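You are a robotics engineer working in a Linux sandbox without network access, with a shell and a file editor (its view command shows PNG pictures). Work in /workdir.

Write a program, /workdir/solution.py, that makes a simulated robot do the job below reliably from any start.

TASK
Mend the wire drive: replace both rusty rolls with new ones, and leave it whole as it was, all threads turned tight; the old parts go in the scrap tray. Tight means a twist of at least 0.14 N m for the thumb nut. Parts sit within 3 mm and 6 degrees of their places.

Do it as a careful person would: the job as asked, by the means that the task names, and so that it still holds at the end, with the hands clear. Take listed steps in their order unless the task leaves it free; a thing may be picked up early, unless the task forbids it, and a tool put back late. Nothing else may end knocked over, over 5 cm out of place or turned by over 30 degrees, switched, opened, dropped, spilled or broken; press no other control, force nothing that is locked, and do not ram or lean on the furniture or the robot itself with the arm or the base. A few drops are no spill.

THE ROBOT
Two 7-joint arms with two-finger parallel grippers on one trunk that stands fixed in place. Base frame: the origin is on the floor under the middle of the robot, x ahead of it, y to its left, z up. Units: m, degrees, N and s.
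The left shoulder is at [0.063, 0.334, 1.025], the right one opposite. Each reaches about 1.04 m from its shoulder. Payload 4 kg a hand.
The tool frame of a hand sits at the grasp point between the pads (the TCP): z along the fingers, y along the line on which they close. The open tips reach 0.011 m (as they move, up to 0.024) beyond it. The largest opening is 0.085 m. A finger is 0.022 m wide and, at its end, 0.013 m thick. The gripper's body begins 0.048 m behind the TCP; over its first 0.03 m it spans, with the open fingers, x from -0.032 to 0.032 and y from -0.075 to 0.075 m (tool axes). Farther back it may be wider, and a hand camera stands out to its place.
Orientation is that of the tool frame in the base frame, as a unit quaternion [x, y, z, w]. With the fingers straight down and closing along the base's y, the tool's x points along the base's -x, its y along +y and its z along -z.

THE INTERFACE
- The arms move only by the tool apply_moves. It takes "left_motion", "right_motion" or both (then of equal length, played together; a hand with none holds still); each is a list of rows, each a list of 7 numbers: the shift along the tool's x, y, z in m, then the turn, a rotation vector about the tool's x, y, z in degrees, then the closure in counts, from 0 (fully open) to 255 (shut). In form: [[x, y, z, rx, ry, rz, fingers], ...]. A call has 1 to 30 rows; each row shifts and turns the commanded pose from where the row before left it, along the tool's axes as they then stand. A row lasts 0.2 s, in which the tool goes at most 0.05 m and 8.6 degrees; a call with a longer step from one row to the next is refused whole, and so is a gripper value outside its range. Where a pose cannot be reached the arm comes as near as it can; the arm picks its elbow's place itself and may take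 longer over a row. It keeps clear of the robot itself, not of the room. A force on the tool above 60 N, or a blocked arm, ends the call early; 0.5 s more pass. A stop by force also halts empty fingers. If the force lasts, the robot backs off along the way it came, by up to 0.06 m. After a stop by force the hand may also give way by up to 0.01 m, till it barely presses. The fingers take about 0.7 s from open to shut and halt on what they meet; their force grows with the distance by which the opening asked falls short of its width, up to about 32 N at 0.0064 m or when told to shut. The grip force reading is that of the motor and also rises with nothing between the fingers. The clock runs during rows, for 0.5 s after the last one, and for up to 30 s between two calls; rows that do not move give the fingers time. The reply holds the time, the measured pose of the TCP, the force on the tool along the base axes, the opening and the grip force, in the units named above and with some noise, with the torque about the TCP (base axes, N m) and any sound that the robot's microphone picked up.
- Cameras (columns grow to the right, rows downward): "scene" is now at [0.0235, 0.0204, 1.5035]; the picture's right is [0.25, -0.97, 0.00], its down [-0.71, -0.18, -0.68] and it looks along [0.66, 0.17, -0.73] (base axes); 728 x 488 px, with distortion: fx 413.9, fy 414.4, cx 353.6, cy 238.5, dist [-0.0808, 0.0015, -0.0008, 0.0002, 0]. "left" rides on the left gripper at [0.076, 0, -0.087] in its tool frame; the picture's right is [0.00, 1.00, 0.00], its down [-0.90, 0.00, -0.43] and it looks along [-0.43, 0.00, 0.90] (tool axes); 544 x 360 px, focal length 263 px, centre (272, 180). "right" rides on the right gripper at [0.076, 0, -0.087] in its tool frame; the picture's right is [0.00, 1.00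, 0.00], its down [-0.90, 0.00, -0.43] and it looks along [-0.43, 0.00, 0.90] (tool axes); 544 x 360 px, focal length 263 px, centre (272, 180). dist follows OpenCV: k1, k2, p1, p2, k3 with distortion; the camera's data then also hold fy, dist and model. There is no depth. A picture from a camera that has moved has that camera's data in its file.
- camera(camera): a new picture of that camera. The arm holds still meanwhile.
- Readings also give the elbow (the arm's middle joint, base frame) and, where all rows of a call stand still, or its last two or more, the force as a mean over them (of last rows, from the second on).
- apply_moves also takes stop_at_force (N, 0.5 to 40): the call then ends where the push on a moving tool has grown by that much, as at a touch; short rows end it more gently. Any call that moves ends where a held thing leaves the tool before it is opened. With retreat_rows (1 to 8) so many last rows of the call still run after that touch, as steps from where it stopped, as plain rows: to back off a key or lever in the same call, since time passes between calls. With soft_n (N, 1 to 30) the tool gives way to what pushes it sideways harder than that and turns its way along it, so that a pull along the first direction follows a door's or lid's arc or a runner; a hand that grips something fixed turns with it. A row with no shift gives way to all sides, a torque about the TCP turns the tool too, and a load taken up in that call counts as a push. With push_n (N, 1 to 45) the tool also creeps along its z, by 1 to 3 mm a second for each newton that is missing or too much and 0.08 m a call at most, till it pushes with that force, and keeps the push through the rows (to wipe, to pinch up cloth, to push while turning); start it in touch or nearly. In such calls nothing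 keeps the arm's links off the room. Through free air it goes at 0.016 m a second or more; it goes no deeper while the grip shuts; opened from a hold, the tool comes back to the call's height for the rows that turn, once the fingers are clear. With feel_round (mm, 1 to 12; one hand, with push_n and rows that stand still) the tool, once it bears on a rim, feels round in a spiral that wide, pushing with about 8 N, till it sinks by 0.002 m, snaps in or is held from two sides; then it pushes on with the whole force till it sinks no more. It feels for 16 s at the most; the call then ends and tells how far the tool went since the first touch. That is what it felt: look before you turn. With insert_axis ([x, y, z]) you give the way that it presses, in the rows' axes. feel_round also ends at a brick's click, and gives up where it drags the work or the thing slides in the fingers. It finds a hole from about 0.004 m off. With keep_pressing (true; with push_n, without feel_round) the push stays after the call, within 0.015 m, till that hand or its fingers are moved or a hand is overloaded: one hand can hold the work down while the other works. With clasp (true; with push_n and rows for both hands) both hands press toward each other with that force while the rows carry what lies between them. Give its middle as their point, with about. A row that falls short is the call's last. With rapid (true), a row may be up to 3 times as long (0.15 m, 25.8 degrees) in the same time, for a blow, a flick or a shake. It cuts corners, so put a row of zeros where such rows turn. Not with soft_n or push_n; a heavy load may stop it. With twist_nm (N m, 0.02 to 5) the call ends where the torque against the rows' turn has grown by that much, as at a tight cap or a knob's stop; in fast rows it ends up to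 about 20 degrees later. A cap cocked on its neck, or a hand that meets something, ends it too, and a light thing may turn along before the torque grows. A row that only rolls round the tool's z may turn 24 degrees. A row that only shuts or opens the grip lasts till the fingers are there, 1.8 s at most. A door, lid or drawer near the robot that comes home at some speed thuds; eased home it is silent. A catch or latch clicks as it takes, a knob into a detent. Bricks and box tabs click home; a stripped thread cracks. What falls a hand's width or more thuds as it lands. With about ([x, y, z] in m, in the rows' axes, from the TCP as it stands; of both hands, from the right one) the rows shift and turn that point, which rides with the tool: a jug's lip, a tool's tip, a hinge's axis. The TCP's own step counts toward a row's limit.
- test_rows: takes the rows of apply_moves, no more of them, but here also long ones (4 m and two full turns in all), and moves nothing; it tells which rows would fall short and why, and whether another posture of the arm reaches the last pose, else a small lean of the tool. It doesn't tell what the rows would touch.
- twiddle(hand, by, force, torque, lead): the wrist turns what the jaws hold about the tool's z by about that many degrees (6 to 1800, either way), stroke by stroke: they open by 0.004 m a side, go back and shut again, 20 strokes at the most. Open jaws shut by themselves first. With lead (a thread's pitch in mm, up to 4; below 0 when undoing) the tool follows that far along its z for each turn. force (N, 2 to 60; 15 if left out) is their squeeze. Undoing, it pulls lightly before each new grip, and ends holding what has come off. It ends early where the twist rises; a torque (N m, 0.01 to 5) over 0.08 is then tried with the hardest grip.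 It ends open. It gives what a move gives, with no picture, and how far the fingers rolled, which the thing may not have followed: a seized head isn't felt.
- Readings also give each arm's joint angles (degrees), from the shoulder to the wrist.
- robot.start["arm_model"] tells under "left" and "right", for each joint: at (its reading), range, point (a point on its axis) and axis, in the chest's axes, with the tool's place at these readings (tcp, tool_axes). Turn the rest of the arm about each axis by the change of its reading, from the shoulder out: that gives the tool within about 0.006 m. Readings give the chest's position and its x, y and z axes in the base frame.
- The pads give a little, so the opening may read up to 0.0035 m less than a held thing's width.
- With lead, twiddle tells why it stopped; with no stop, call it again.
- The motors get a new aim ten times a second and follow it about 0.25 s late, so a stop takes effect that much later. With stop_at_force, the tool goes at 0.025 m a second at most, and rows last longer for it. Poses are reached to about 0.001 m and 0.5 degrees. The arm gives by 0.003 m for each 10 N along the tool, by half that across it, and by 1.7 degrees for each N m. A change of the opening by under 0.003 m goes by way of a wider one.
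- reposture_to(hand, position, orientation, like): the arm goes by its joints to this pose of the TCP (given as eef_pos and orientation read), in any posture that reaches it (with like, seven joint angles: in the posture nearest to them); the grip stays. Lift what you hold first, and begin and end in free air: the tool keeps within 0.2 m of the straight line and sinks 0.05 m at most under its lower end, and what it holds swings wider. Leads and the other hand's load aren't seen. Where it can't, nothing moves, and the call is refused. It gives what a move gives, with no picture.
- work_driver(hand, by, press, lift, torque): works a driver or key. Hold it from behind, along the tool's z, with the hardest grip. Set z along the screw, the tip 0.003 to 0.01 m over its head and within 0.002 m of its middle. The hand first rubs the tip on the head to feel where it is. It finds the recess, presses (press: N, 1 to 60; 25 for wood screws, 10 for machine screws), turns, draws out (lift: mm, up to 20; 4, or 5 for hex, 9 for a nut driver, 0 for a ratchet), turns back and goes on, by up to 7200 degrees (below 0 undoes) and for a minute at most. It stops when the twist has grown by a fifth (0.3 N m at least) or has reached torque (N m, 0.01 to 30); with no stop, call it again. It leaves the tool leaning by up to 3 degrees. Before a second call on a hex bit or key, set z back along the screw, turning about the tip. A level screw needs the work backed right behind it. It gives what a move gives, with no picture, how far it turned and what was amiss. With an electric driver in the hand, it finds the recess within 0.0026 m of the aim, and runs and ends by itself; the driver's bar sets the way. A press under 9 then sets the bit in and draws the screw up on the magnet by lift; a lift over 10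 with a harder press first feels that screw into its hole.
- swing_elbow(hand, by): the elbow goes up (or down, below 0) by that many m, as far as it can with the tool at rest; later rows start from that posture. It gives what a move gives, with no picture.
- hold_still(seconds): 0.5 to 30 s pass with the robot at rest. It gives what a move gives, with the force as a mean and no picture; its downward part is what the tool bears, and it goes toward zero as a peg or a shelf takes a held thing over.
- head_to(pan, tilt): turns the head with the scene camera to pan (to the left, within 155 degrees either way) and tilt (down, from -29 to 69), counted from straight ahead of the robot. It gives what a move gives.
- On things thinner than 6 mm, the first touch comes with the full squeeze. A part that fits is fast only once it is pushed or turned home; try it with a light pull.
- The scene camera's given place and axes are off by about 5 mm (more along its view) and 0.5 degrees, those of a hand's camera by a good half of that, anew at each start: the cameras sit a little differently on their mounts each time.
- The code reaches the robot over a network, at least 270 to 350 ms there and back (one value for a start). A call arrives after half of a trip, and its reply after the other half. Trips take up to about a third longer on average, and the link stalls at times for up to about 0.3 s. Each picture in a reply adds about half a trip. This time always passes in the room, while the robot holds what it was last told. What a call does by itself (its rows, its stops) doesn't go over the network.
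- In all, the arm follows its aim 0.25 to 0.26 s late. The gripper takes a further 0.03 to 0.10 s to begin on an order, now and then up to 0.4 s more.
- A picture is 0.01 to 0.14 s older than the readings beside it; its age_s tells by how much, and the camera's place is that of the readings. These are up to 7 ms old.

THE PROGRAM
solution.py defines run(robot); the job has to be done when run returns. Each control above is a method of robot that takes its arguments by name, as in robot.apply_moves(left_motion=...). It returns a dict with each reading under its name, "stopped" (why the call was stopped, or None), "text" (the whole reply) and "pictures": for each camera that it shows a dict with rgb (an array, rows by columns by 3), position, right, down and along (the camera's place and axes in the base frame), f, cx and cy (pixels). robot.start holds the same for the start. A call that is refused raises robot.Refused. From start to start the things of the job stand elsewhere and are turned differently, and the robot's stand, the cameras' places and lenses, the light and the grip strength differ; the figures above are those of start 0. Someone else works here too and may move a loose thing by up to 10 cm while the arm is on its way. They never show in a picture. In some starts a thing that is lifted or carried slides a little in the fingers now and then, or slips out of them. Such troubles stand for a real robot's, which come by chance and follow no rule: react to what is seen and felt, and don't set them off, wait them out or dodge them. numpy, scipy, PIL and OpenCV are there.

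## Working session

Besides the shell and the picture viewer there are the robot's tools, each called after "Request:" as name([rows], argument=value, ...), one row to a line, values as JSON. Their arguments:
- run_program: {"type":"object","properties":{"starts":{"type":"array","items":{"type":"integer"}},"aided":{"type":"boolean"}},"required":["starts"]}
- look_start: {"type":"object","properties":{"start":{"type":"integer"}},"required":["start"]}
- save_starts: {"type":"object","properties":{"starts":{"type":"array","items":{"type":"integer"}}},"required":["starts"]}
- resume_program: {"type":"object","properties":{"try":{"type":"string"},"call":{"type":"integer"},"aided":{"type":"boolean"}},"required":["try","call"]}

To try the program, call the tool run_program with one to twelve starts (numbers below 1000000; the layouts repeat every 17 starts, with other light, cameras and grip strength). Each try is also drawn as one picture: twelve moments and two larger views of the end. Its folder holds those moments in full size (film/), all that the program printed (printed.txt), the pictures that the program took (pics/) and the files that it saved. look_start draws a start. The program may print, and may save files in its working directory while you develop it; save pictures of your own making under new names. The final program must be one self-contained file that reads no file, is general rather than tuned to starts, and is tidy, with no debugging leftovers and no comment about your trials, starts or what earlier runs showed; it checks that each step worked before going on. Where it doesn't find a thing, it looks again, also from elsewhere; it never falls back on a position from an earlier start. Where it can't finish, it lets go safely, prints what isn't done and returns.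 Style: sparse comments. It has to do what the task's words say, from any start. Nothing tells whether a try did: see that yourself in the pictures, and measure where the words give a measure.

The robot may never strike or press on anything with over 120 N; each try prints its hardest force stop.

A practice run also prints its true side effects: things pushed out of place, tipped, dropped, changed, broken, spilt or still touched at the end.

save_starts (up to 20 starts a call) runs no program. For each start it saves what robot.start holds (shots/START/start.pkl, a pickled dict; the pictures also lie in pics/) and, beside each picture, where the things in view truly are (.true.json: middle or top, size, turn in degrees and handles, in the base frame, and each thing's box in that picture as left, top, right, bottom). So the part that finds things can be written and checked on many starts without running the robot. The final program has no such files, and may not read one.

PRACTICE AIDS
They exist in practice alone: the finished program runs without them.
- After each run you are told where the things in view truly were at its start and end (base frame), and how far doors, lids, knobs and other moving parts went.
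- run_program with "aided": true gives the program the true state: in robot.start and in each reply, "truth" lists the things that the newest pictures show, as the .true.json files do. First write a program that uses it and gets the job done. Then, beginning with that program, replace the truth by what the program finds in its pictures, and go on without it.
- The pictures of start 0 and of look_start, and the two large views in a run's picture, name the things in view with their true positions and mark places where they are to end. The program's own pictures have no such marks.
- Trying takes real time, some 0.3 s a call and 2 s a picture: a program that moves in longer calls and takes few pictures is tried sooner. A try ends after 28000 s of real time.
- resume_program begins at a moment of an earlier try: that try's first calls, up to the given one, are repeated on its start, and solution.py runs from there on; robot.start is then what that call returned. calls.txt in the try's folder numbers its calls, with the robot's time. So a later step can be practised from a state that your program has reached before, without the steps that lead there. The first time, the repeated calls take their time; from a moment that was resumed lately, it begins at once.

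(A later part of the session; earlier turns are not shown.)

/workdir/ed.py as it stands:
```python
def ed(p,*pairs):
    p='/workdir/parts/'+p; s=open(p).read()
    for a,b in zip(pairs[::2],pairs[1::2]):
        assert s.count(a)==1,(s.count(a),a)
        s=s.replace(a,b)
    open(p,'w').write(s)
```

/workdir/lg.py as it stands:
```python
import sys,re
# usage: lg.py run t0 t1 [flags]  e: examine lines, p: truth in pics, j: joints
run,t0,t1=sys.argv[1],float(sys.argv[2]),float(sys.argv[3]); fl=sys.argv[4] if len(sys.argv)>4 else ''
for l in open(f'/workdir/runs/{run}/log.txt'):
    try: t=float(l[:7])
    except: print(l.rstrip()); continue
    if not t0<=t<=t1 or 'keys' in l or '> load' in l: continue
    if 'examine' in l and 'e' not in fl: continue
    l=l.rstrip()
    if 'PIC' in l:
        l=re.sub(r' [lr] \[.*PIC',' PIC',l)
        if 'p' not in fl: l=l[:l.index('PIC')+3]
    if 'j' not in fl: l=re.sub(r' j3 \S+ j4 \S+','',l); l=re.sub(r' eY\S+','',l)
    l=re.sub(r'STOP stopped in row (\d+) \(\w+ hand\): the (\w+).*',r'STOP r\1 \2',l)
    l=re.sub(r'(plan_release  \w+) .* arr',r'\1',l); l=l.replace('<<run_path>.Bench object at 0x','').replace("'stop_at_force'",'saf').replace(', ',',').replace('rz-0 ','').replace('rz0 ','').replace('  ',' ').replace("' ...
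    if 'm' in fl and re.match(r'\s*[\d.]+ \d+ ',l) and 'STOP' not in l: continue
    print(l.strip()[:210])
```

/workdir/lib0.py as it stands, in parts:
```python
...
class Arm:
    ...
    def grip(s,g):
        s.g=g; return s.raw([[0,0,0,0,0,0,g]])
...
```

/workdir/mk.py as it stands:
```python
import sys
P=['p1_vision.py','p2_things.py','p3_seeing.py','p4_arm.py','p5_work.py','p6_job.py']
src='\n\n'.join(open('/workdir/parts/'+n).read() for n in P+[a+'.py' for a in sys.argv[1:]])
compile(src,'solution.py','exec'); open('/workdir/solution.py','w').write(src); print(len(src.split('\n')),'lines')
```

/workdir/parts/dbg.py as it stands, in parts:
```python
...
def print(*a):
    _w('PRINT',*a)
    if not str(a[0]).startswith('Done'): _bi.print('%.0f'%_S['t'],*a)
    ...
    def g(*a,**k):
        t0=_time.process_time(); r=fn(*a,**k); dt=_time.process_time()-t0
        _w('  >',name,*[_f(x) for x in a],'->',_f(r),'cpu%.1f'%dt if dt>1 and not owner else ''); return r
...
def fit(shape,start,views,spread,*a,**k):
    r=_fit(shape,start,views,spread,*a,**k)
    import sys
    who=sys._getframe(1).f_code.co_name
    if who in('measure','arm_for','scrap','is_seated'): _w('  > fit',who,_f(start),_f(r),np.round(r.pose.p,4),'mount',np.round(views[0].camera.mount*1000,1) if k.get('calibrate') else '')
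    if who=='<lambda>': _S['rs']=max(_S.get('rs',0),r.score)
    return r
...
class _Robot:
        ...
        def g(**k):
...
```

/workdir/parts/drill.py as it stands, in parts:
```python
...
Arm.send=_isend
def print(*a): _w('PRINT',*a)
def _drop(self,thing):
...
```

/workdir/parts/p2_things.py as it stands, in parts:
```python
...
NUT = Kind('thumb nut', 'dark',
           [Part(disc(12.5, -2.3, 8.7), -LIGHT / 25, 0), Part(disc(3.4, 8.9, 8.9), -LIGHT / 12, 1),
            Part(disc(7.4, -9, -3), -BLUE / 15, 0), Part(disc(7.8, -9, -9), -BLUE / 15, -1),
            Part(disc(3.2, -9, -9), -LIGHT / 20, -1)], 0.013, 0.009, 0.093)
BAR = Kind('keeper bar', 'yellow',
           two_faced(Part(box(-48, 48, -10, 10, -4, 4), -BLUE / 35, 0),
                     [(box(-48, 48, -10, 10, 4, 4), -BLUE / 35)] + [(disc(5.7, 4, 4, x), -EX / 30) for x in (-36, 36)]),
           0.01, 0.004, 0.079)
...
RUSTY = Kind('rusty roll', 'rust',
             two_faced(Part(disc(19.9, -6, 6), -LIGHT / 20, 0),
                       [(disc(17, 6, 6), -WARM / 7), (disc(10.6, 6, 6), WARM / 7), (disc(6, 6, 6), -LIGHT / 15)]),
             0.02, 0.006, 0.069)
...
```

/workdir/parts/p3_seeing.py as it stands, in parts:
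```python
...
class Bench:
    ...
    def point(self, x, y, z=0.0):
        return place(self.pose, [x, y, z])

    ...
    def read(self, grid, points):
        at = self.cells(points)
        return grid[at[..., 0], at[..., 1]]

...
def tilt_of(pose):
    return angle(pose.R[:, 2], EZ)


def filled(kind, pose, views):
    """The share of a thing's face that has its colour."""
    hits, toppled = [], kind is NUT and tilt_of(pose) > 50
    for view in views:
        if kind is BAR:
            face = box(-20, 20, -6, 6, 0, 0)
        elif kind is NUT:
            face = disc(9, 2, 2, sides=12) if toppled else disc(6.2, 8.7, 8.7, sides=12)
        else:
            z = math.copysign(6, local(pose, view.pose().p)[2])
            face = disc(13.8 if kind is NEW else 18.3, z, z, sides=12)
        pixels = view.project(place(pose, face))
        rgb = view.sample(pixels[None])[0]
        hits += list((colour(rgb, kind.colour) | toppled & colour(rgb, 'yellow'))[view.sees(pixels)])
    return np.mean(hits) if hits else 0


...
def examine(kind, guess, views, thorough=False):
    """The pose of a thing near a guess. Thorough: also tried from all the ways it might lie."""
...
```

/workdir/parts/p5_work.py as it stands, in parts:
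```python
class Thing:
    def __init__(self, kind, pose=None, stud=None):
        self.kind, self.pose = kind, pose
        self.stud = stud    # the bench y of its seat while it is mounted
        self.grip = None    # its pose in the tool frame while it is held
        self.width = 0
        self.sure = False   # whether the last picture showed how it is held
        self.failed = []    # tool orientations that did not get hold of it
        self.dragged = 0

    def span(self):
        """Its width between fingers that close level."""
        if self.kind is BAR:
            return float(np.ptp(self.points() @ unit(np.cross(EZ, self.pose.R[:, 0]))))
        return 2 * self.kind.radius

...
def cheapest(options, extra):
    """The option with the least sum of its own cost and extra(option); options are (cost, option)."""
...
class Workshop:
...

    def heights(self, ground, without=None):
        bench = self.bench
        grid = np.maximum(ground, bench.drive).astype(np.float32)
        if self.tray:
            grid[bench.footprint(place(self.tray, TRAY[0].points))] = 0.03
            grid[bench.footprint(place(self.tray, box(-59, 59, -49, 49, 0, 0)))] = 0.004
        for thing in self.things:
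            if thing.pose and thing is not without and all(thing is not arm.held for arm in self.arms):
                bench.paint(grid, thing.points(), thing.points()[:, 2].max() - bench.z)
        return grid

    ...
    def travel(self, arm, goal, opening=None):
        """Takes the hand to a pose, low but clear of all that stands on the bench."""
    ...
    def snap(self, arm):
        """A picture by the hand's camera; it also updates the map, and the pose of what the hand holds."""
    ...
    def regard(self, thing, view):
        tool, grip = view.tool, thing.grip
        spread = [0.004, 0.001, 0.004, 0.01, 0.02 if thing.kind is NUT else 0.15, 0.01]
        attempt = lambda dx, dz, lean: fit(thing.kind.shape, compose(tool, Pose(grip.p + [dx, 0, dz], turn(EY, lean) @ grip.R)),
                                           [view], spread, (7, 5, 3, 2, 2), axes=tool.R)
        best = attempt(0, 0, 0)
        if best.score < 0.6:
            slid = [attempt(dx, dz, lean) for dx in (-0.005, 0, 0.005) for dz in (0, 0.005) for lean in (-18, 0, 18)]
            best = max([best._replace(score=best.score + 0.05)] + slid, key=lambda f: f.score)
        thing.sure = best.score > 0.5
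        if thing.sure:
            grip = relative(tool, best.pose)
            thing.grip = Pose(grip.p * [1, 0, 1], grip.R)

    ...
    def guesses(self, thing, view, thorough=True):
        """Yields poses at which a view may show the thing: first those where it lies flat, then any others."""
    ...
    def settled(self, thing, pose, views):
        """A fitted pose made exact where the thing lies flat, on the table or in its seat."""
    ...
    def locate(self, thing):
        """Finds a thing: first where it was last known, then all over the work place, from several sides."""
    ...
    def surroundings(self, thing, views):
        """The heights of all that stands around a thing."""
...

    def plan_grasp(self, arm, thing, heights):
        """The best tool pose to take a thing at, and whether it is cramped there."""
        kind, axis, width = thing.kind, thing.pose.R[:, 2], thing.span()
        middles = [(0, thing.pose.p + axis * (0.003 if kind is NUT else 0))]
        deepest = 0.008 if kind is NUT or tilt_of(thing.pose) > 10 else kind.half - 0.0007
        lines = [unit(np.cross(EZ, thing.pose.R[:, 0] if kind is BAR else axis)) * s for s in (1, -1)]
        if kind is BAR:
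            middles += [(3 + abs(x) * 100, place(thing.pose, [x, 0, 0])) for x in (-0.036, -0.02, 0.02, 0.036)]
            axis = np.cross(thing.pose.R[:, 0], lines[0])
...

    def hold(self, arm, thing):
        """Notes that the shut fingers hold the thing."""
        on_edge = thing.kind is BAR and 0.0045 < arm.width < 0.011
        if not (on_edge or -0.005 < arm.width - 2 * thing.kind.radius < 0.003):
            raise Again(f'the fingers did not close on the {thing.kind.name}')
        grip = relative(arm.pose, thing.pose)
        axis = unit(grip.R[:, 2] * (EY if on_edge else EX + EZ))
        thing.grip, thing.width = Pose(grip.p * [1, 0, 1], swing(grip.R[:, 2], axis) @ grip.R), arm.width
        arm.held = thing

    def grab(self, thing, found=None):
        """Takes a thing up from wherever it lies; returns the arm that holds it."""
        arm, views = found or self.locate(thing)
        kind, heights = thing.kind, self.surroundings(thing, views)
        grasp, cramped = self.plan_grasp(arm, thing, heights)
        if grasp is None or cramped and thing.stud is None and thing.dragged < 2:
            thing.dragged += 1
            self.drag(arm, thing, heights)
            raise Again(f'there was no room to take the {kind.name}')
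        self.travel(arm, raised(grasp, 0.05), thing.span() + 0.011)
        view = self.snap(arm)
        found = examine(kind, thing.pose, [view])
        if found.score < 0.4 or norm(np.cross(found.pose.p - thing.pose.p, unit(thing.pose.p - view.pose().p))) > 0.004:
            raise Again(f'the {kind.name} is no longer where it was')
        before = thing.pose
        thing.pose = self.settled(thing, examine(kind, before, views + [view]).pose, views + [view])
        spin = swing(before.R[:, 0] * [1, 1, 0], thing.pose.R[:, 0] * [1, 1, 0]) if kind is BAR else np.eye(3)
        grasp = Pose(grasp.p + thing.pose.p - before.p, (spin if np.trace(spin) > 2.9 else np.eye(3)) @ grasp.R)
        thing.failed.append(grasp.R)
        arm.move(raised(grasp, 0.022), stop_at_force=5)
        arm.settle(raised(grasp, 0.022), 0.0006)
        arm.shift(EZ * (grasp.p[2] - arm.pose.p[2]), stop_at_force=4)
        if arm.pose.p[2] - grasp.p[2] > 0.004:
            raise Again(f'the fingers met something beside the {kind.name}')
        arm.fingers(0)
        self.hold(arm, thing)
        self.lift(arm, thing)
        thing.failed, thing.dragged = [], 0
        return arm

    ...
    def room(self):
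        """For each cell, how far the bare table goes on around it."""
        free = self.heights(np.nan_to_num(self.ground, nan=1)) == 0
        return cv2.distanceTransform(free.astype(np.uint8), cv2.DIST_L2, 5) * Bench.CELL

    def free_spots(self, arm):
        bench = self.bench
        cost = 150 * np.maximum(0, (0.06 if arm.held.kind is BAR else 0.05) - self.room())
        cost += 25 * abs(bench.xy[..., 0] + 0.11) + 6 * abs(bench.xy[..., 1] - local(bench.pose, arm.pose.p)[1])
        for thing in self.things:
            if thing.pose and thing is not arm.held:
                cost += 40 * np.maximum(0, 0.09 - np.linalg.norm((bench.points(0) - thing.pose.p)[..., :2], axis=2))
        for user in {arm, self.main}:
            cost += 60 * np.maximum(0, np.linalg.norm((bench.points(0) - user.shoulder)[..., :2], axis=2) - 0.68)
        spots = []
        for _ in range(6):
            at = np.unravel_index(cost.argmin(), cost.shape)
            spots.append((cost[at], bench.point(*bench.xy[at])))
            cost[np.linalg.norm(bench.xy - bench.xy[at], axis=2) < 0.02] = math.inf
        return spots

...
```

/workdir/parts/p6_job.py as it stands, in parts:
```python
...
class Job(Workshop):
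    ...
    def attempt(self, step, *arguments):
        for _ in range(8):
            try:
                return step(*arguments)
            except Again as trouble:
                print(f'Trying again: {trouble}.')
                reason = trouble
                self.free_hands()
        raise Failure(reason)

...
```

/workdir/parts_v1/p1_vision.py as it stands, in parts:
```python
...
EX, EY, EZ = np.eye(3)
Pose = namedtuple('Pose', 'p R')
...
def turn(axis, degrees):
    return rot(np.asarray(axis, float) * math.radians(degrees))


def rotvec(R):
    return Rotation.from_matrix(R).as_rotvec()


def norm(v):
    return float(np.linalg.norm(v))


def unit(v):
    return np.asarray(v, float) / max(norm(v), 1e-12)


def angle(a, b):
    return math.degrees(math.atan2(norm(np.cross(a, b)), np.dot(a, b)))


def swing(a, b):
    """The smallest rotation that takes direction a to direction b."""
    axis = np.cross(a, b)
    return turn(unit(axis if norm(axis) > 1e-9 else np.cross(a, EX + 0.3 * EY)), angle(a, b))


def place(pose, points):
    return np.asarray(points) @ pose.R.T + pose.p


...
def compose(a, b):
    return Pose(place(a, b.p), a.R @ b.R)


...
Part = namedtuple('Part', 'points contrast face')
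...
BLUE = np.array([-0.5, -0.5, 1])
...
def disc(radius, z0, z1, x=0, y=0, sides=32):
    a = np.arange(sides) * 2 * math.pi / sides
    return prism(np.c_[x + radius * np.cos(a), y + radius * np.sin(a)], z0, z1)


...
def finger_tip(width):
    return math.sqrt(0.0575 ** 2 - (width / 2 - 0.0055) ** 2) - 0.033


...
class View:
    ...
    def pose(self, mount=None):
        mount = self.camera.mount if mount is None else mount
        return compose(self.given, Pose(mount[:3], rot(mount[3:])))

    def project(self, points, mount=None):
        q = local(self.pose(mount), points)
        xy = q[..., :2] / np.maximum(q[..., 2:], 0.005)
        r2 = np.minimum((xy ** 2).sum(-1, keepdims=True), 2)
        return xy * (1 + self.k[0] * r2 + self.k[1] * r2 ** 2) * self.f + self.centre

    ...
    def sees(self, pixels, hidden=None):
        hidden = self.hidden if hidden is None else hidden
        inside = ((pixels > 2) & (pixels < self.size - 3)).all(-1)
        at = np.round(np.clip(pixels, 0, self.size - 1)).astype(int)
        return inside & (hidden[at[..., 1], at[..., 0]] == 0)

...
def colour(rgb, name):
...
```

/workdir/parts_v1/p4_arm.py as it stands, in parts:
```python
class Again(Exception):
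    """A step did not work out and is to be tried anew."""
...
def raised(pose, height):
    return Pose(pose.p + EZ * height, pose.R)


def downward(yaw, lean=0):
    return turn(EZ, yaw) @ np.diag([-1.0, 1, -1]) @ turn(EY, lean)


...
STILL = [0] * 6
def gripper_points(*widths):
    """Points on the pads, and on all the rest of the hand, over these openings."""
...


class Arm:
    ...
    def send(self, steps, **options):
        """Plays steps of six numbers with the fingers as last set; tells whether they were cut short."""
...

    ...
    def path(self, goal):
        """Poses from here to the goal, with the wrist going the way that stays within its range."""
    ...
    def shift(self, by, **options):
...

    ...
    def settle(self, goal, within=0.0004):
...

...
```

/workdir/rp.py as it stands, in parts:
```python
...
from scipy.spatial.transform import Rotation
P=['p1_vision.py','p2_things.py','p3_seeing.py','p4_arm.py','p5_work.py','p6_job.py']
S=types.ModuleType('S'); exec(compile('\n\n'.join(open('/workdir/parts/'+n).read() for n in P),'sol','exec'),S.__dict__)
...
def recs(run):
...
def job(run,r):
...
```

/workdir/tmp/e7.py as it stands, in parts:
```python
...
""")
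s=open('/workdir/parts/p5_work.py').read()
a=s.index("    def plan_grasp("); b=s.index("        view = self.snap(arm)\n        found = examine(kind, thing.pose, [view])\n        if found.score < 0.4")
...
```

View /workdir/tmp/o.png

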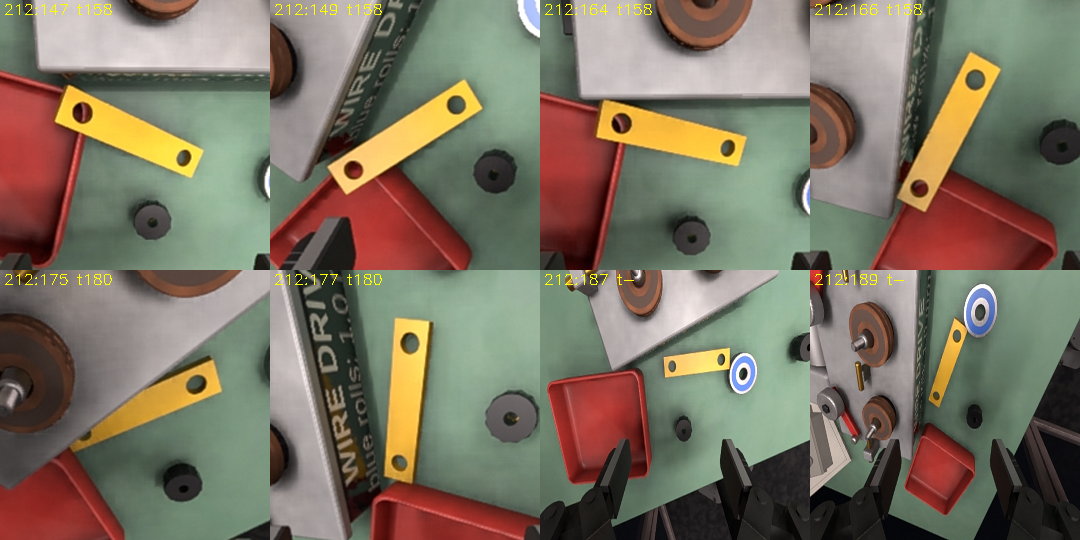

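```bash
cd /workdir && python3 tmp/sm.py 016_start210 1335 1420 thu | head -24; echo; python3 tmp/sm.py 016_start211 850 960 thu | head -14; echo; python3 tmp/sm.py 016_start213 683 740 thu | head -10
```

```text
1336.1 629 PIC thu[-109,-137,40]t1
1336.1  > regard thumb nut [ 0.9 0. 18.3] askew 0.3 s0.82 True true [ 1.6 0.5 19.2] tilt 1
1339.7 INJECT thumb nut [-46.7,-79.2,127.8]
1343.6 DROPPED thumb nut
1347.2 636 PIC thu[-75,-53,16]t145
1364.4  > confirm thumb nut <[-77.6,-53.1,14.3] tilt29> v636 False -> [left [v636 v642]]
1364.4  > plan_grasp left thumb nut -> [<[-78.8,-55.3,31.9] tilt167> False]
1379.5 650 PIC thu[-75,-52,46]t146
1379.5  > regard thumb nut [-6.4 0. 25.4] askew 0.7 s0.53 True true [-1.1 -0.5 16.4] tilt 146
1379.5  > plan_release left -> <[-104.3,-141.5,35.0] tilt179>
1383.6 652 PIC thu[-105,-142,68]t135
1383.6  > regard thumb nut [-5.4 0. 24.8] askew 0.8 s0.56 True true [-0.7 0.1 16.7] tilt 135
1389.0 654 l [-103.9,-141.5,32.3] ln0.9 w25.5 F [-0.7,-0.2,0.6] Tz 0.0 1r rz0 g255 {saf: 3} STOP force
1391.5 657 PIC thu[-109,-138,10]t180
1401.9  > confirm thumb nut <[-109.2,-136.6,31.5] tilt173> v659 False -> [left [v659 v661]]
1413.0  > confirm thumb nut <[-110.7,-138.8,20.3] tilt178> v663 False -> [left [v663 v665]]
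1413.0  > plan_grasp left thumb nut -> [<[-115.8,-128.9,25.1] tilt135> False]

850.5 INJECT thumb nut [-64.7,87.7,98.0]
855.8 DROPPED thumb nut
859.9 406 PIC thu[-115,39,9] thu[-73,72,9]t180
873.6  > confirm thumb nut <[-74.2,72.1,11.5] tilt175> v406 False -> [left [v406 v410]]
873.6  > plan_grasp left thumb nut -> [<[-83.4,70.3,25.1] tilt135> False]
880.0 PRINT Trying again: the thumb nut is no longer where it was.
893.3 417 PIC thu[-115,39,9]
897.0 419 PIC thu[-115,39,9] thu[-73,72,9]t180
943.6 433 PIC thu[-115,39,9]

683.9 INJECT thumb nut [-72.6,-94.4,95.4]
689.0 DROPPED thumb nut
692.8 323 PIC thu[-109,-31,8] thu[-56,-139,8]t180
701.1  > confirm thumb nut <[-57.5,-139.9,9.9] tilt173> v323 False -> [right [v323 v325]]
701.1  > plan_grasp right thumb nut -> [<[-68.0,-139.9,25.1] tilt135> False]
707.9 PRINT Trying again: the thumb nut is no longer where it was.
719.6  > confirm thumb nut <[-57.3,-140.8,19.6] tilt180> v330 False -> [right [v330 v332]]
719.6  > plan_grasp right thumb nut -> [<[-64.4,-143.6,25.2] tilt135> False]
727.8 PRINT Trying again: the thumb nut is no longer where it was.
739.8  > confirm thumb nut <[-57.2,-140.9,19.4] tilt180> v337 False -> [right [v337 v339]]
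```

```bash
cd /workdir && python3 lg.py 016_start211 870 880.1 e | grep -v "^[0-9.]* [0-9]* l" | cut -c1-160 | tail -6;  python3 lg.py 016_start213 700 708 e | grep -v "^[0-9.]* [0-9]* r" | cut -c1-160 | tail -6; python3 tmp/sm.py 016_start210 1414 1560 thu | grep -v confirm | head -16; python3 tmp/cr2.py n 45 016_start210:636,642,650,652 016_start211:406,410,412 016_start213:327
```

```text
873.6  > settled thumb nut <[-73.6,72.6,10.4] tilt176> [v406 v410] -> <[-73.1,73.0,9.0] tilt180>
873.6  > confirm thumb nut <[-74.2,72.1,11.5] tilt175> v406 False -> [left [v406 v410]]
873.6  > plan_grasp left thumb nut arr -> [<[-83.4,70.3,25.1] tilt135> False]
880.0 412 PIC
880.0  > examine thumb nut <[-73.1,73.0,9.0] tilt180> [v412] -> Fit(<[-71.6,70.5,-13.1] tilt170> s0.14 v1.00)
880.0 PRINT Trying again: the thumb nut is no longer where it was.
701.1  > settled thumb nut <[-57.6,-140.0,9.8] tilt175> [v323 v325] -> <[-57.4,-139.9,9.0] tilt180>
701.1  > confirm thumb nut <[-57.5,-139.9,9.9] tilt173> v323 False -> [right [v323 v325]]
701.1  > plan_grasp right thumb nut arr -> [<[-68.0,-139.9,25.1] tilt135> False]
707.9 327 PIC
707.9  > examine thumb nut <[-57.4,-139.9,9.0] tilt180> [v327] -> Fit(<[-58.6,-140.4,19.0] tilt179> s0.35 v1.00)
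707.9 PRINT Trying again: the thumb nut is no longer where it was.
1421.0 667 PIC thu[-109,-138,10]t180
1421.0 PRINT Trying again: the thumb nut is no longer where it was.
1432.4  > plan_grasp left thumb nut -> [<[-114.1,-130.1,25.2] tilt135> False]
1440.0 PRINT Trying again: the thumb nut is no longer where it was.
1451.5  > plan_grasp left thumb nut -> [<[-115.8,-128.9,25.1] tilt135> False]
1459.4 PRINT Trying again: the thumb nut is no longer where it was.
1471.1  > plan_grasp left thumb nut -> [<[-115.7,-129.0,25.1] tilt135> False]
1479.0 PRINT Trying again: the thumb nut is no longer where it was.
1490.7  > plan_grasp left thumb nut -> [<[-115.9,-129.0,25.1] tilt135> False]
1497.8 PRINT Trying again: the thumb nut is no longer where it was.
1509.5  > plan_grasp left thumb nut -> [<[-115.7,-128.9,25.1] tilt135> False]
1517.4 PRINT Trying again: the thumb nut is no longer where it was.
1529.1  > plan_grasp left thumb nut -> [<[-115.9,-129.0,25.1] tilt135> False]
1537.1 PRINT Trying again: the thumb nut is no longer where it was.
1548.2  > plan_grasp left thumb nut -> [<[-116.0,-128.9,25.1] tilt135> False]
1556.1 PRINT Trying again: the thumb nut is no longer where it was.
```

View /workdir/tmp/o.png

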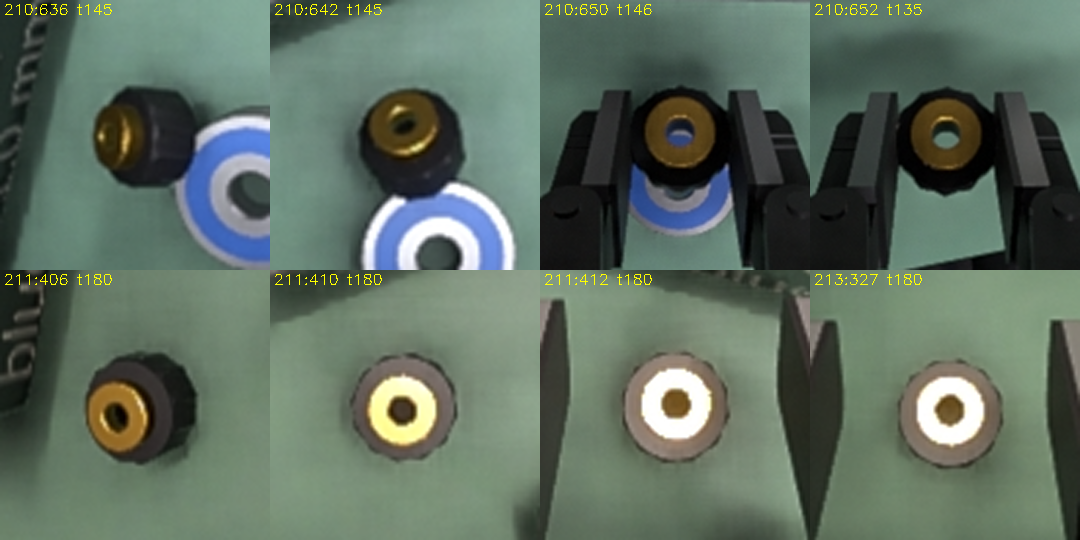

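```bash
cd /workdir && f() { python3 tmp/sm.py $1 $2 $3 $4 | grep -v "confirm\|plan_release" | head -$5; echo; }; f 016_start215 416 500 kee 14; f 016_start215 941 1000 thu 8; f 016_start215 1180 1230 thu 6; f 016_start216 970 1040 kee 9; f 016_start217 527 600 thu 9; f 016_start217 1333 1380 thu 5
```

```text
416.0 165 PIC kee[-149,-47,34]
416.0  > regard keeper bar [-1. -0. 22.1] askew 0.3 s0.79 True true [-0.1 -0.3 22. ] tilt 0
418.8 INJECT keeper bar [-44.0,-12.7,126.6]
422.5 DROPPED keeper bar
426.0 172 PIC kee[-58,-17,14]t13
431.7  > plan_grasp left keeper bar -> [None True]
446.4 PRINT Trying again: there was no room to take the keeper bar.
453.0 183 PIC kee[-63,17,10]t8
458.3  > plan_grasp left keeper bar -> [None True]
469.0 189 l [-69.5,16.8,40.0] ln11.9 w0.0 F [-0.6,0.2,0.3] Tz -0.02 1r rz0 g255 {saf: 3} STOP force
474.0 PRINT Trying again: there was no room to take the keeper bar.
480.7 195 PIC kee[-66,45,4]
486.6  > plan_grasp left keeper bar -> [None True]
496.8 200 l [-73.4,42.6,32.3] ln12.2 w0.0 F [-0.5,-0.7,0.6] Tz -0.01 1r rz0 g255 {saf: 3} STOP force

943.2 INJECT thumb nut [-64.4,34.4,125.1]
947.1 DROPPED thumb nut
950.5 432 PIC thu[-110,212,8] thu[-66,35,16]
957.1  > plan_grasp left thumb nut -> [<[-70.3,33.7,42.7] tilt160> True]
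968.8 439 l [-76.5,31.9,51.7] ln23.9 w0.0 F [-0.3,0.7,0.9] Tz 0.02 1r rz0 g255 {saf: 3} STOP force
973.8 PRINT Trying again: there was no room to take the thumb nut.
979.9 445 PIC thu[-110,212,8] thu[-51,38,16]
984.0 447 PIC thu[-51,38,16]

1180.3 INJECT thumb nut [-92.5,185.2,86.9]
1185.9 DROPPED thumb nut
1188.4 541 PIC thu[-99,267,8]t180 thu[-51,38,16]
1191.7 543 PIC thu[-99,267,8]t180
1197.0 545 PIC thu[-51,38,16]
1209.3 549 PIC thu[-99,267,8]t180 thu[-51,38,16]

972.7 INJECT keeper bar [-19.6,50.2,126.4]
976.4 DROPPED keeper bar
981.4 473 PIC kee[-79,47,4]t180
991.5  > plan_grasp left keeper bar -> [None True]
999.4 480 l [-78.8,47.7,31.4] ln0.3 w0.0 F [0.3,0.2,1.1] Tz 0.02 1r rz0 g255 {saf: 3} STOP force
1004.4 PRINT Trying again: there was no room to take the keeper bar.
1016.1  > plan_grasp left keeper bar -> [None True]
1025.0 492 l [-75.6,13.3,31.4] ln0.1 w0.0 F [-0.1,0.0,0.3] Tz -0.01 1r rz0 g255 {saf: 3} STOP force
1030.2 PRINT Trying again: there was no room to take the keeper bar.

529.0 INJECT thumb nut [-47.2,8.1,128.5]
532.7 DROPPED thumb nut
537.1 243 PIC thu[-53,17,8] thu[-112,-104,8]
541.5  > plan_grasp right thumb nut -> [None True]
555.1 250 r [-63.9,16.4,43.8] ln24.1 w0.0 F [-0.7,0.1,1.0] Tz 0.04 1r rz0 g255 {saf: 3} STOP force
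560.2 PRINT Trying again: there was no room to take the thumb nut.
570.1 256 PIC thu[-57,13,12]t42 thu[-112,-104,8]
575.0  > plan_grasp right thumb nut -> [None True]
589.5 261 r [-66.6,12.4,47.4] ln23.8 w0.0 F [-0.6,-0.4,-0.4] Tz 0.0 1r rz0 g255 {saf: 3} STOP force

1334.2 INJECT thumb nut [-104.1,62.8,88.3]
1339.5 DROPPED thumb nut
1342.6 565 PIC thu[-51,15,8] thu[-48,124,8]t180
1348.8  > plan_grasp right thumb nut -> [None True]
1348.8 PRINT Trying again: there was no room to take the thumb nut.
```

```bash
cd /workdir && cat > tmp/e9.py <<'EOF'
import sys; sys.path.insert(0,'/workdir')
from ed import ed
s=open('/workdir/parts/p5_work.py').read()
a=s.index("    def plan_grasp("); b=s.index("    def hold(")
s=s[:a]+'''    def grasps(self, thing):
        """Tool poses at which a thing may be taken, with their costs."""
        kind, axis, width = thing.kind, thing.pose.R[:, 2], thing.span()
        middle = thing.pose.p + axis * (0.003 if kind is NUT else 0)
        deepest = 0.008 if kind is NUT or tilt_of(thing.pose) > 10 else kind.half - 0.0007
        lines = [unit(np.cross(EZ, thing.pose.R[:, 0] if kind is BAR else axis)) * s for s in (1, -1)]
        if kind is BAR:
            axis = np.cross(thing.pose.R[:, 0], lines[0])
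            deepest = 0.002 if width < 0.014 else deepest
        else:
            compass = [self.bench.pose.R @ turn(EZ, a) @ EX for a in range(0, 360, 15)]
            lines = [unit(d - axis * (axis @ d)) for d in compass if abs(axis @ d) < 0.18] + [d for d in lines if norm(d) > 0.5]
        options = []
        for y in lines:
            plumb = unit(y * y[2] - EZ)
            square = math.degrees(math.atan2(np.cross(plumb, -axis) @ y, plumb @ -axis))
            for lean in {0, 10, 20, 30, 45, -10, -20, -30, -45, round(float(np.clip(square, -45, 45)))}:
                z = turn(y, lean) @ plumb
                R = np.c_[np.cross(y, z), y, z]
                askew = angle(z, -axis)
                cost = 0.0015 * lean ** 2 + 20 * abs(y[2]) + sum(4 * (norm(rotvec(R.T @ old)) < 0.4) for old in thing.failed)
                if kind is not RUSTY:
                    cost += 3 * (askew > 3) + 0.2 * max(0, askew - 25)
                aside = -np.sign(R[2, 0]) * min(0.006, abs(lean) / 6000)
                points = [(0, middle - R[:, 0] * aside)]
                if kind is BAR:
                    points += [(3 + abs(x) * 100, place(thing.pose, [x, 0, 0])) for x in (-0.036, -0.02, 0.02, 0.036)]
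                else:
                    points += [(4, middle + R[:, 0] * x) for x in (-0.005, 0.005)]
                options += [(cost + extra + 500 * (deepest - depth), Pose(point - z * (finger_tip(width) - depth), R))
                            for depth in np.arange(deepest, 0, -0.001) for extra, point in points]
        return options

    def plan_grasp(self, arm, thing, views):
        """The best grasp; a thing that lies too cramped for any is first drawn out."""
        heights, options = self.surroundings(thing, views), self.grasps(thing)
        clash = self.clash(arm, heights, *gripper_points(thing.span() + 0.011, thing.span()))
        grasp = cheapest(options, clash)
        if grasp and (thing.stud is not None or thing.dragged > 2
                      or clash(grasp, -1) < (14 if thing.kind is BAR or thing.failed else 30)):
            return grasp
        easy = [pose for _, pose in sorted(options, key=lambda o: o[0])[:40]]
        self.drag(arm, thing, heights, lambda way: min(clash(Pose(pose.p + way, pose.R), -1) for pose in easy))
        raise Again(f'there was no room to take the {thing.kind.name}')

    def drag(self, arm, thing, heights, cramped):
        """Draws a thing along under the shut fingertips, the way that leaves it least cramped."""
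        bench, points = self.bench, thing.points()
        floor = points[:, 2].min() - bench.z
        fixed = np.where(self.heights(np.zeros_like(heights), thing) == self.heights(np.zeros_like(heights), *self.things), 1, 0.2)
        blocked = (abs(heights - floor) > 0.005) * fixed + (bench.xy[..., 0] < -0.18)
        outward = unit((thing.pose.p - bench.point(0.02, 0)) * [1, 1, 0])
        ways = [turn(EZ, a) @ EX * length for a in range(0, 360, 20) for length in (0.025, 0.045)]
        way = min(ways, key=lambda way: 100 * sum(bench.read(blocked, points + way * t).mean() for t in (0.3, 0.6, 1))
                  + min(cramped(way), 40) + 200 * (norm(way) - way @ outward))
        top = thing.pose.p.copy()
        top[2] = points[np.linalg.norm((points - top)[:, :2], axis=1) < 0.021, 2].max()
        turns = [(0.002 * lean ** 2, downward(a, lean)) for a in range(0, 360, 15) for lean in (0, 12, -12, 24, -24)]
        options = [(cost, Pose(top - R[:, 2] * finger_tip(0) + EZ * 0.011 * abs(R[2, 0]), R)) for cost, R in turns]
        press = cheapest(options, self.clash(arm, heights, *gripper_points(0)))
        thing.dragged += 1
        if press:
            self.travel(arm, raised(press, 0.03), 0)
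            arm.settle(raised(press, 0.015), 0.001)
            arm.shift(EZ * -0.03, stop_at_force=3)
            if arm.pose.p[2] < press.p[2] + 0.005:
                arm.send([STILL] * 3 + [[*way @ arm.pose.R / 15, 0, 0, 0]] * 15, push_n=7)
                thing.pose = Pose(thing.pose.p + way, thing.pose.R)
            arm.shift(EZ * 0.04)

'''+s[b:]
a=s.index("    def grab("); b=s.index("        thing.failed.append(grasp.R)")
s=s[:a]+'''    def recheck(self, arm, thing, views):
        """A last look from just above a thing. Where that misled before, the other views are believed."""
        view = self.snap(arm)
        found = examine(thing.kind, thing.pose, [view])
        if found.score > 0.4 and norm(np.cross(found.pose.p - thing.pose.p, unit(thing.pose.p - view.pose().p))) < 0.004:
            thing.pose = self.settled(thing, examine(thing.kind, thing.pose, views + [view]).pose, views + [view])
        elif thing.missed is None or norm(thing.missed - thing.pose.p) > 0.004:
            thing.missed = thing.pose.p
            raise Again(f'the {thing.kind.name} does not show where it was')

    def grab(self, thing, found=None):
        """Takes a thing up from wherever it lies; returns the arm that holds it."""
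        arm, views = found or self.locate(thing)
        kind, before = thing.kind, thing.pose
        grasp = self.plan_grasp(arm, thing, views)
        self.travel(arm, raised(grasp, 0.05), thing.span() + 0.011)
        self.recheck(arm, thing, views)
        spin = swing(before.R[:, 0] * [1, 1, 0], thing.pose.R[:, 0] * [1, 1, 0]) if kind is BAR else np.eye(3)
        grasp = Pose(grasp.p + thing.pose.p - before.p, (spin if np.trace(spin) > 2.9 else np.eye(3)) @ grasp.R)
'''+s[b:]
open('/workdir/parts/p5_work.py','w').write(s)
ed('p5_work.py',
"        self.dragged = 0\n","        self.missed = None  # where a close look did not show it\n        self.dragged = 0\n",
"thing.failed, thing.dragged = [], 0","thing.failed, thing.missed, thing.dragged = [], None, 0",
"def heights(self, ground, without=None):","def heights(self, ground, *without):",
"thing is not without and","thing not in without and",
"""        attempt = lambda dx, dz, lean: fit(thing.kind.shape, compose(tool, Pose(grip.p + [dx, 0, dz], turn(EY, lean) @ grip.R)),
                                           [view], spread, (7, 5, 3, 2, 2), axes=tool.R)
        best = attempt(0, 0, 0)
""","""
        def attempt(dx, dz, lean):
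            start = compose(tool, Pose(grip.p + [dx, 0, dz], turn(EY, lean) @ grip.R))
            found = fit(thing.kind.shape, start, [view], spread, (7, 5, 3, 2, 2), axes=tool.R)
            return found._replace(score=0) if thing.kind is NUT and filled(NUT, found.pose, [view]) < 0.3 else found

        best = attempt(0, 0, 0)
""",
"(0.06 if arm.held.kind is BAR else 0.05) - self.room()","0.05 - self.room()",
"+ 6 * abs(bench.xy[..., 1]","+ 9 * abs(bench.xy[..., 1]",
"abs(bench.xy[..., 0] + 0.11)","abs(bench.xy[..., 0] + 0.12)")
ed('p3_seeing.py',
"        hits += list((colour(rgb, kind.colour) | toppled & colour(rgb, 'yellow'))[view.sees(pixels)])\n",
"        hits += list((~colour(rgb, 'green') if toppled else colour(rgb, kind.colour))[view.sees(pixels)])\n")
ed('p2_things.py',"Part(disc(7.8, -9, -9), -BLUE / 15, -1)","Part(disc(7.8, -9, -9), EX / 25, -1)")
ed('p6_job.py',"for _ in range(8):\n            try:","for _ in range(12):\n            try:")
ed('dbg.py',"if who=='<lambda>'","if who=='attempt' and sys._getframe(2).f_code.co_name!='examine'")
EOF
python3 tmp/e9.py && cat > tmp/b3.py <<'EOF'
import sys; sys.path.insert(0,'/workdir')
from rp import *
import re,os,time,collections
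K={k.name:k for k in (S.NUT,S.BAR,S.NEW,S.RUSTY)}
# replays every confirm on things that do not lie flat and upright
for d in sorted(glob.glob(sys.argv[1])):
    run=os.path.basename(d); R=recs(run); done=set(); L=sorted(R)
    for a,b in zip(L,L[1:]):
        if b-a>2 or R[a]['w']<0.08 or R[b]['w']<0.08 or R[a]['side']!=R[b]['side']: continue
        for t in R[b]['truth']:
            if t['name'] not in K or not (t['tilt']>8 and (t['name']=='thumb nut' or t['tilt']<172)): continue
            key=(t['name'],*np.round(t['centre'],2),round(t['tilt']/10))
            vs=[view(R[a]),view(R[b])]; c=np.array(t['centre'])
            if key in done or max(S.norm(v.project(c[None])[0]-[272,130]) for v in vs)>50 or max(S.norm(v.pose().p-c) for v in vs)>0.25: continue
            done.add(key); j=job(run,R[b]); kind=K[t['name']]
            for x in j.things: x.pose=None; x.stud=None
            th=S.Thing(kind,S.Pose(c+[0.02,0.02,0.06],np.eye(3)))
            guess=next((g for g in j.guesses(th,vs[0]) if S.norm(g.p-c)<0.04),None)
            if guess is None: print(run,a,t['name'],t['tilt'],'NO GUESS'); continue
            f=S.examine(kind,guess,vs); q=f
            if f.score<0.68 or S.tilt_of(f.pose)>7: f=max((S.examine(kind,g,vs,thorough=True) for g in (guess,f.pose)),key=lambda f:f.score)
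            tt=t['tilt'] if kind is S.NUT else min(t['tilt'],180-t['tilt']); e=S.norm(f.pose.p-c)*1000
            print(run[-3:],a,t['name'],tt,'quick t%.0f s%.2f'%(S.tilt_of(q.pose),q.score),'-> t%.0f s%.2f err %.1f'%(S.tilt_of(f.pose),f.score,e),'BAD' if e>3.5 or abs(tt-S.tilt_of(f.pose))>15 or f.score<0.55 else '')
EOF
time python3 tmp/b3.py 'runs/01[56]_*'
```

```text
200 234 new roll 37 quick t37 s0.91 -> t37 s0.92 err 1.5 
203 72 thumb nut 90 quick t23 s0.36 -> t85 s0.63 err 1.5 
206 160 keeper bar 90 quick t3 s0.42 -> t89 s0.60 err 0.6 
210 554 thumb nut 90 quick t82 s0.58 -> t91 s0.59 err 0.6 
210 565 thumb nut 90 quick t45 s0.27 -> t89 s0.58 err 0.3 
210 576 thumb nut 90 quick t23 s0.27 -> t85 s0.67 err 1.0 
210 659 thumb nut 180 quick t177 s0.65 -> t177 s0.65 err 1.5 
211 419 thumb nut 180 quick t177 s0.59 -> t177 s0.60 err 0.9 
212 158 keeper bar 22 quick t20 s0.32 -> t21 s0.33 err 28.7 BAD
213 241 thumb nut 90 quick t81 s0.59 -> t81 s0.59 err 1.6 
213 262 thumb nut 41 quick t8 s0.48 -> t41 s0.80 err 1.4 
213 330 thumb nut 180 quick t178 s0.68 -> t178 s0.69 err 2.5 
213 400 new roll 20 quick t19 s0.79 -> t19 s0.80 err 1.8 
213 546 keeper bar 90 quick t75 s0.75 -> t75 s0.88 err 4.0 BAD
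213 546 thumb nut 180 quick t176 s0.72 -> t176 s0.72 err 2.0 
215 172 keeper bar 13 quick t12 s0.90 -> t12 s0.90 err 0.4 
215 343 thumb nut 180 quick t177 s0.70 -> t177 s0.70 err 0.8 
215 367 thumb nut 90 quick t5 s0.40 -> t89 s0.71 err 2.1 
215 502 new roll 32 quick t32 s0.95 -> t32 s0.95 err 1.5 
215 609 new roll 26 quick t25 s0.92 -> t25 s0.93 err 1.1 
215 688 new roll 66 quick t25 s0.48 -> t65 s0.86 err 1.0 
016_start215 688 thumb nut 79 NO GUESS
216 200 thumb nut 90 quick t5 s0.44 -> t84 s0.61 err 5.6 BAD
216 226 thumb nut 180 quick t178 s0.56 -> t178 s0.56 err 1.3 
216 256 thumb nut 180 quick t178 s0.72 -> t178 s0.72 err 1.7 
216 284 thumb nut 90 quick t8 s0.34 -> t83 s0.58 err 0.4 
216 308 thumb nut 42 quick t12 s0.54 -> t43 s0.80 err 1.0 
217 256 thumb nut 42 quick t14 s0.53 -> t43 s0.82 err 0.6 
217 308 new roll 37 quick t23 s0.41 -> t36 s0.87 err 1.3 
217 417 new roll 30 quick t29 s0.93 -> t29 s0.93 err 0.9 
217 615 thumb nut 180 quick t177 s0.64 -> t177 s0.65 err 0.9 
217 645 thumb nut 180 quick t177 s0.60 -> t177 s0.60 err 1.3 
real	3m6.740s
user	3m3.156s
sys	0m0.969s
```

```bash
cd /workdir && python3 - <<'EOF'
from rp import *
R=recs('016_start210'); j=job('016_start210',R[642]); vs=[view(R[636]),view(R[642])]
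c=np.array([t for t in R[642]['truth'] if t['name']=='thumb nut' and t['tilt']>100][0]['centre'])
for x in j.things: x.pose=None; x.stud=None
th=S.Thing(S.NUT,S.Pose(c+[0.02,0.02,0.06],np.eye(3)))
for g in j.guesses(th,vs[0]):
    if S.norm(g.p-c)<0.04:
        q=S.examine(S.NUT,g,vs); f=max((S.examine(S.NUT,x,vs,thorough=True) for x in (g,q.pose)),key=lambda f:f.score)
        print(S.tilt_of(g),q.score,S.tilt_of(q.pose),f.score,S.tilt_of(f.pose),S.norm(f.pose.p-c))
EOF
sed -i "s/^def print(\*a): _w('PRINT',\*a)/def print(*a):\n    _w('PRINT',*a)\n    if str(a[0]).startswith('Stopped'): _bi.print(*a)/" parts/drill.py && python3 mk.py dbg drill
```

```text
28.563789268828263 0.5397852078229299 29.589482059477433 0.6155154654018722 12.845675025502853 0.005506929052977051
1790 lines
```

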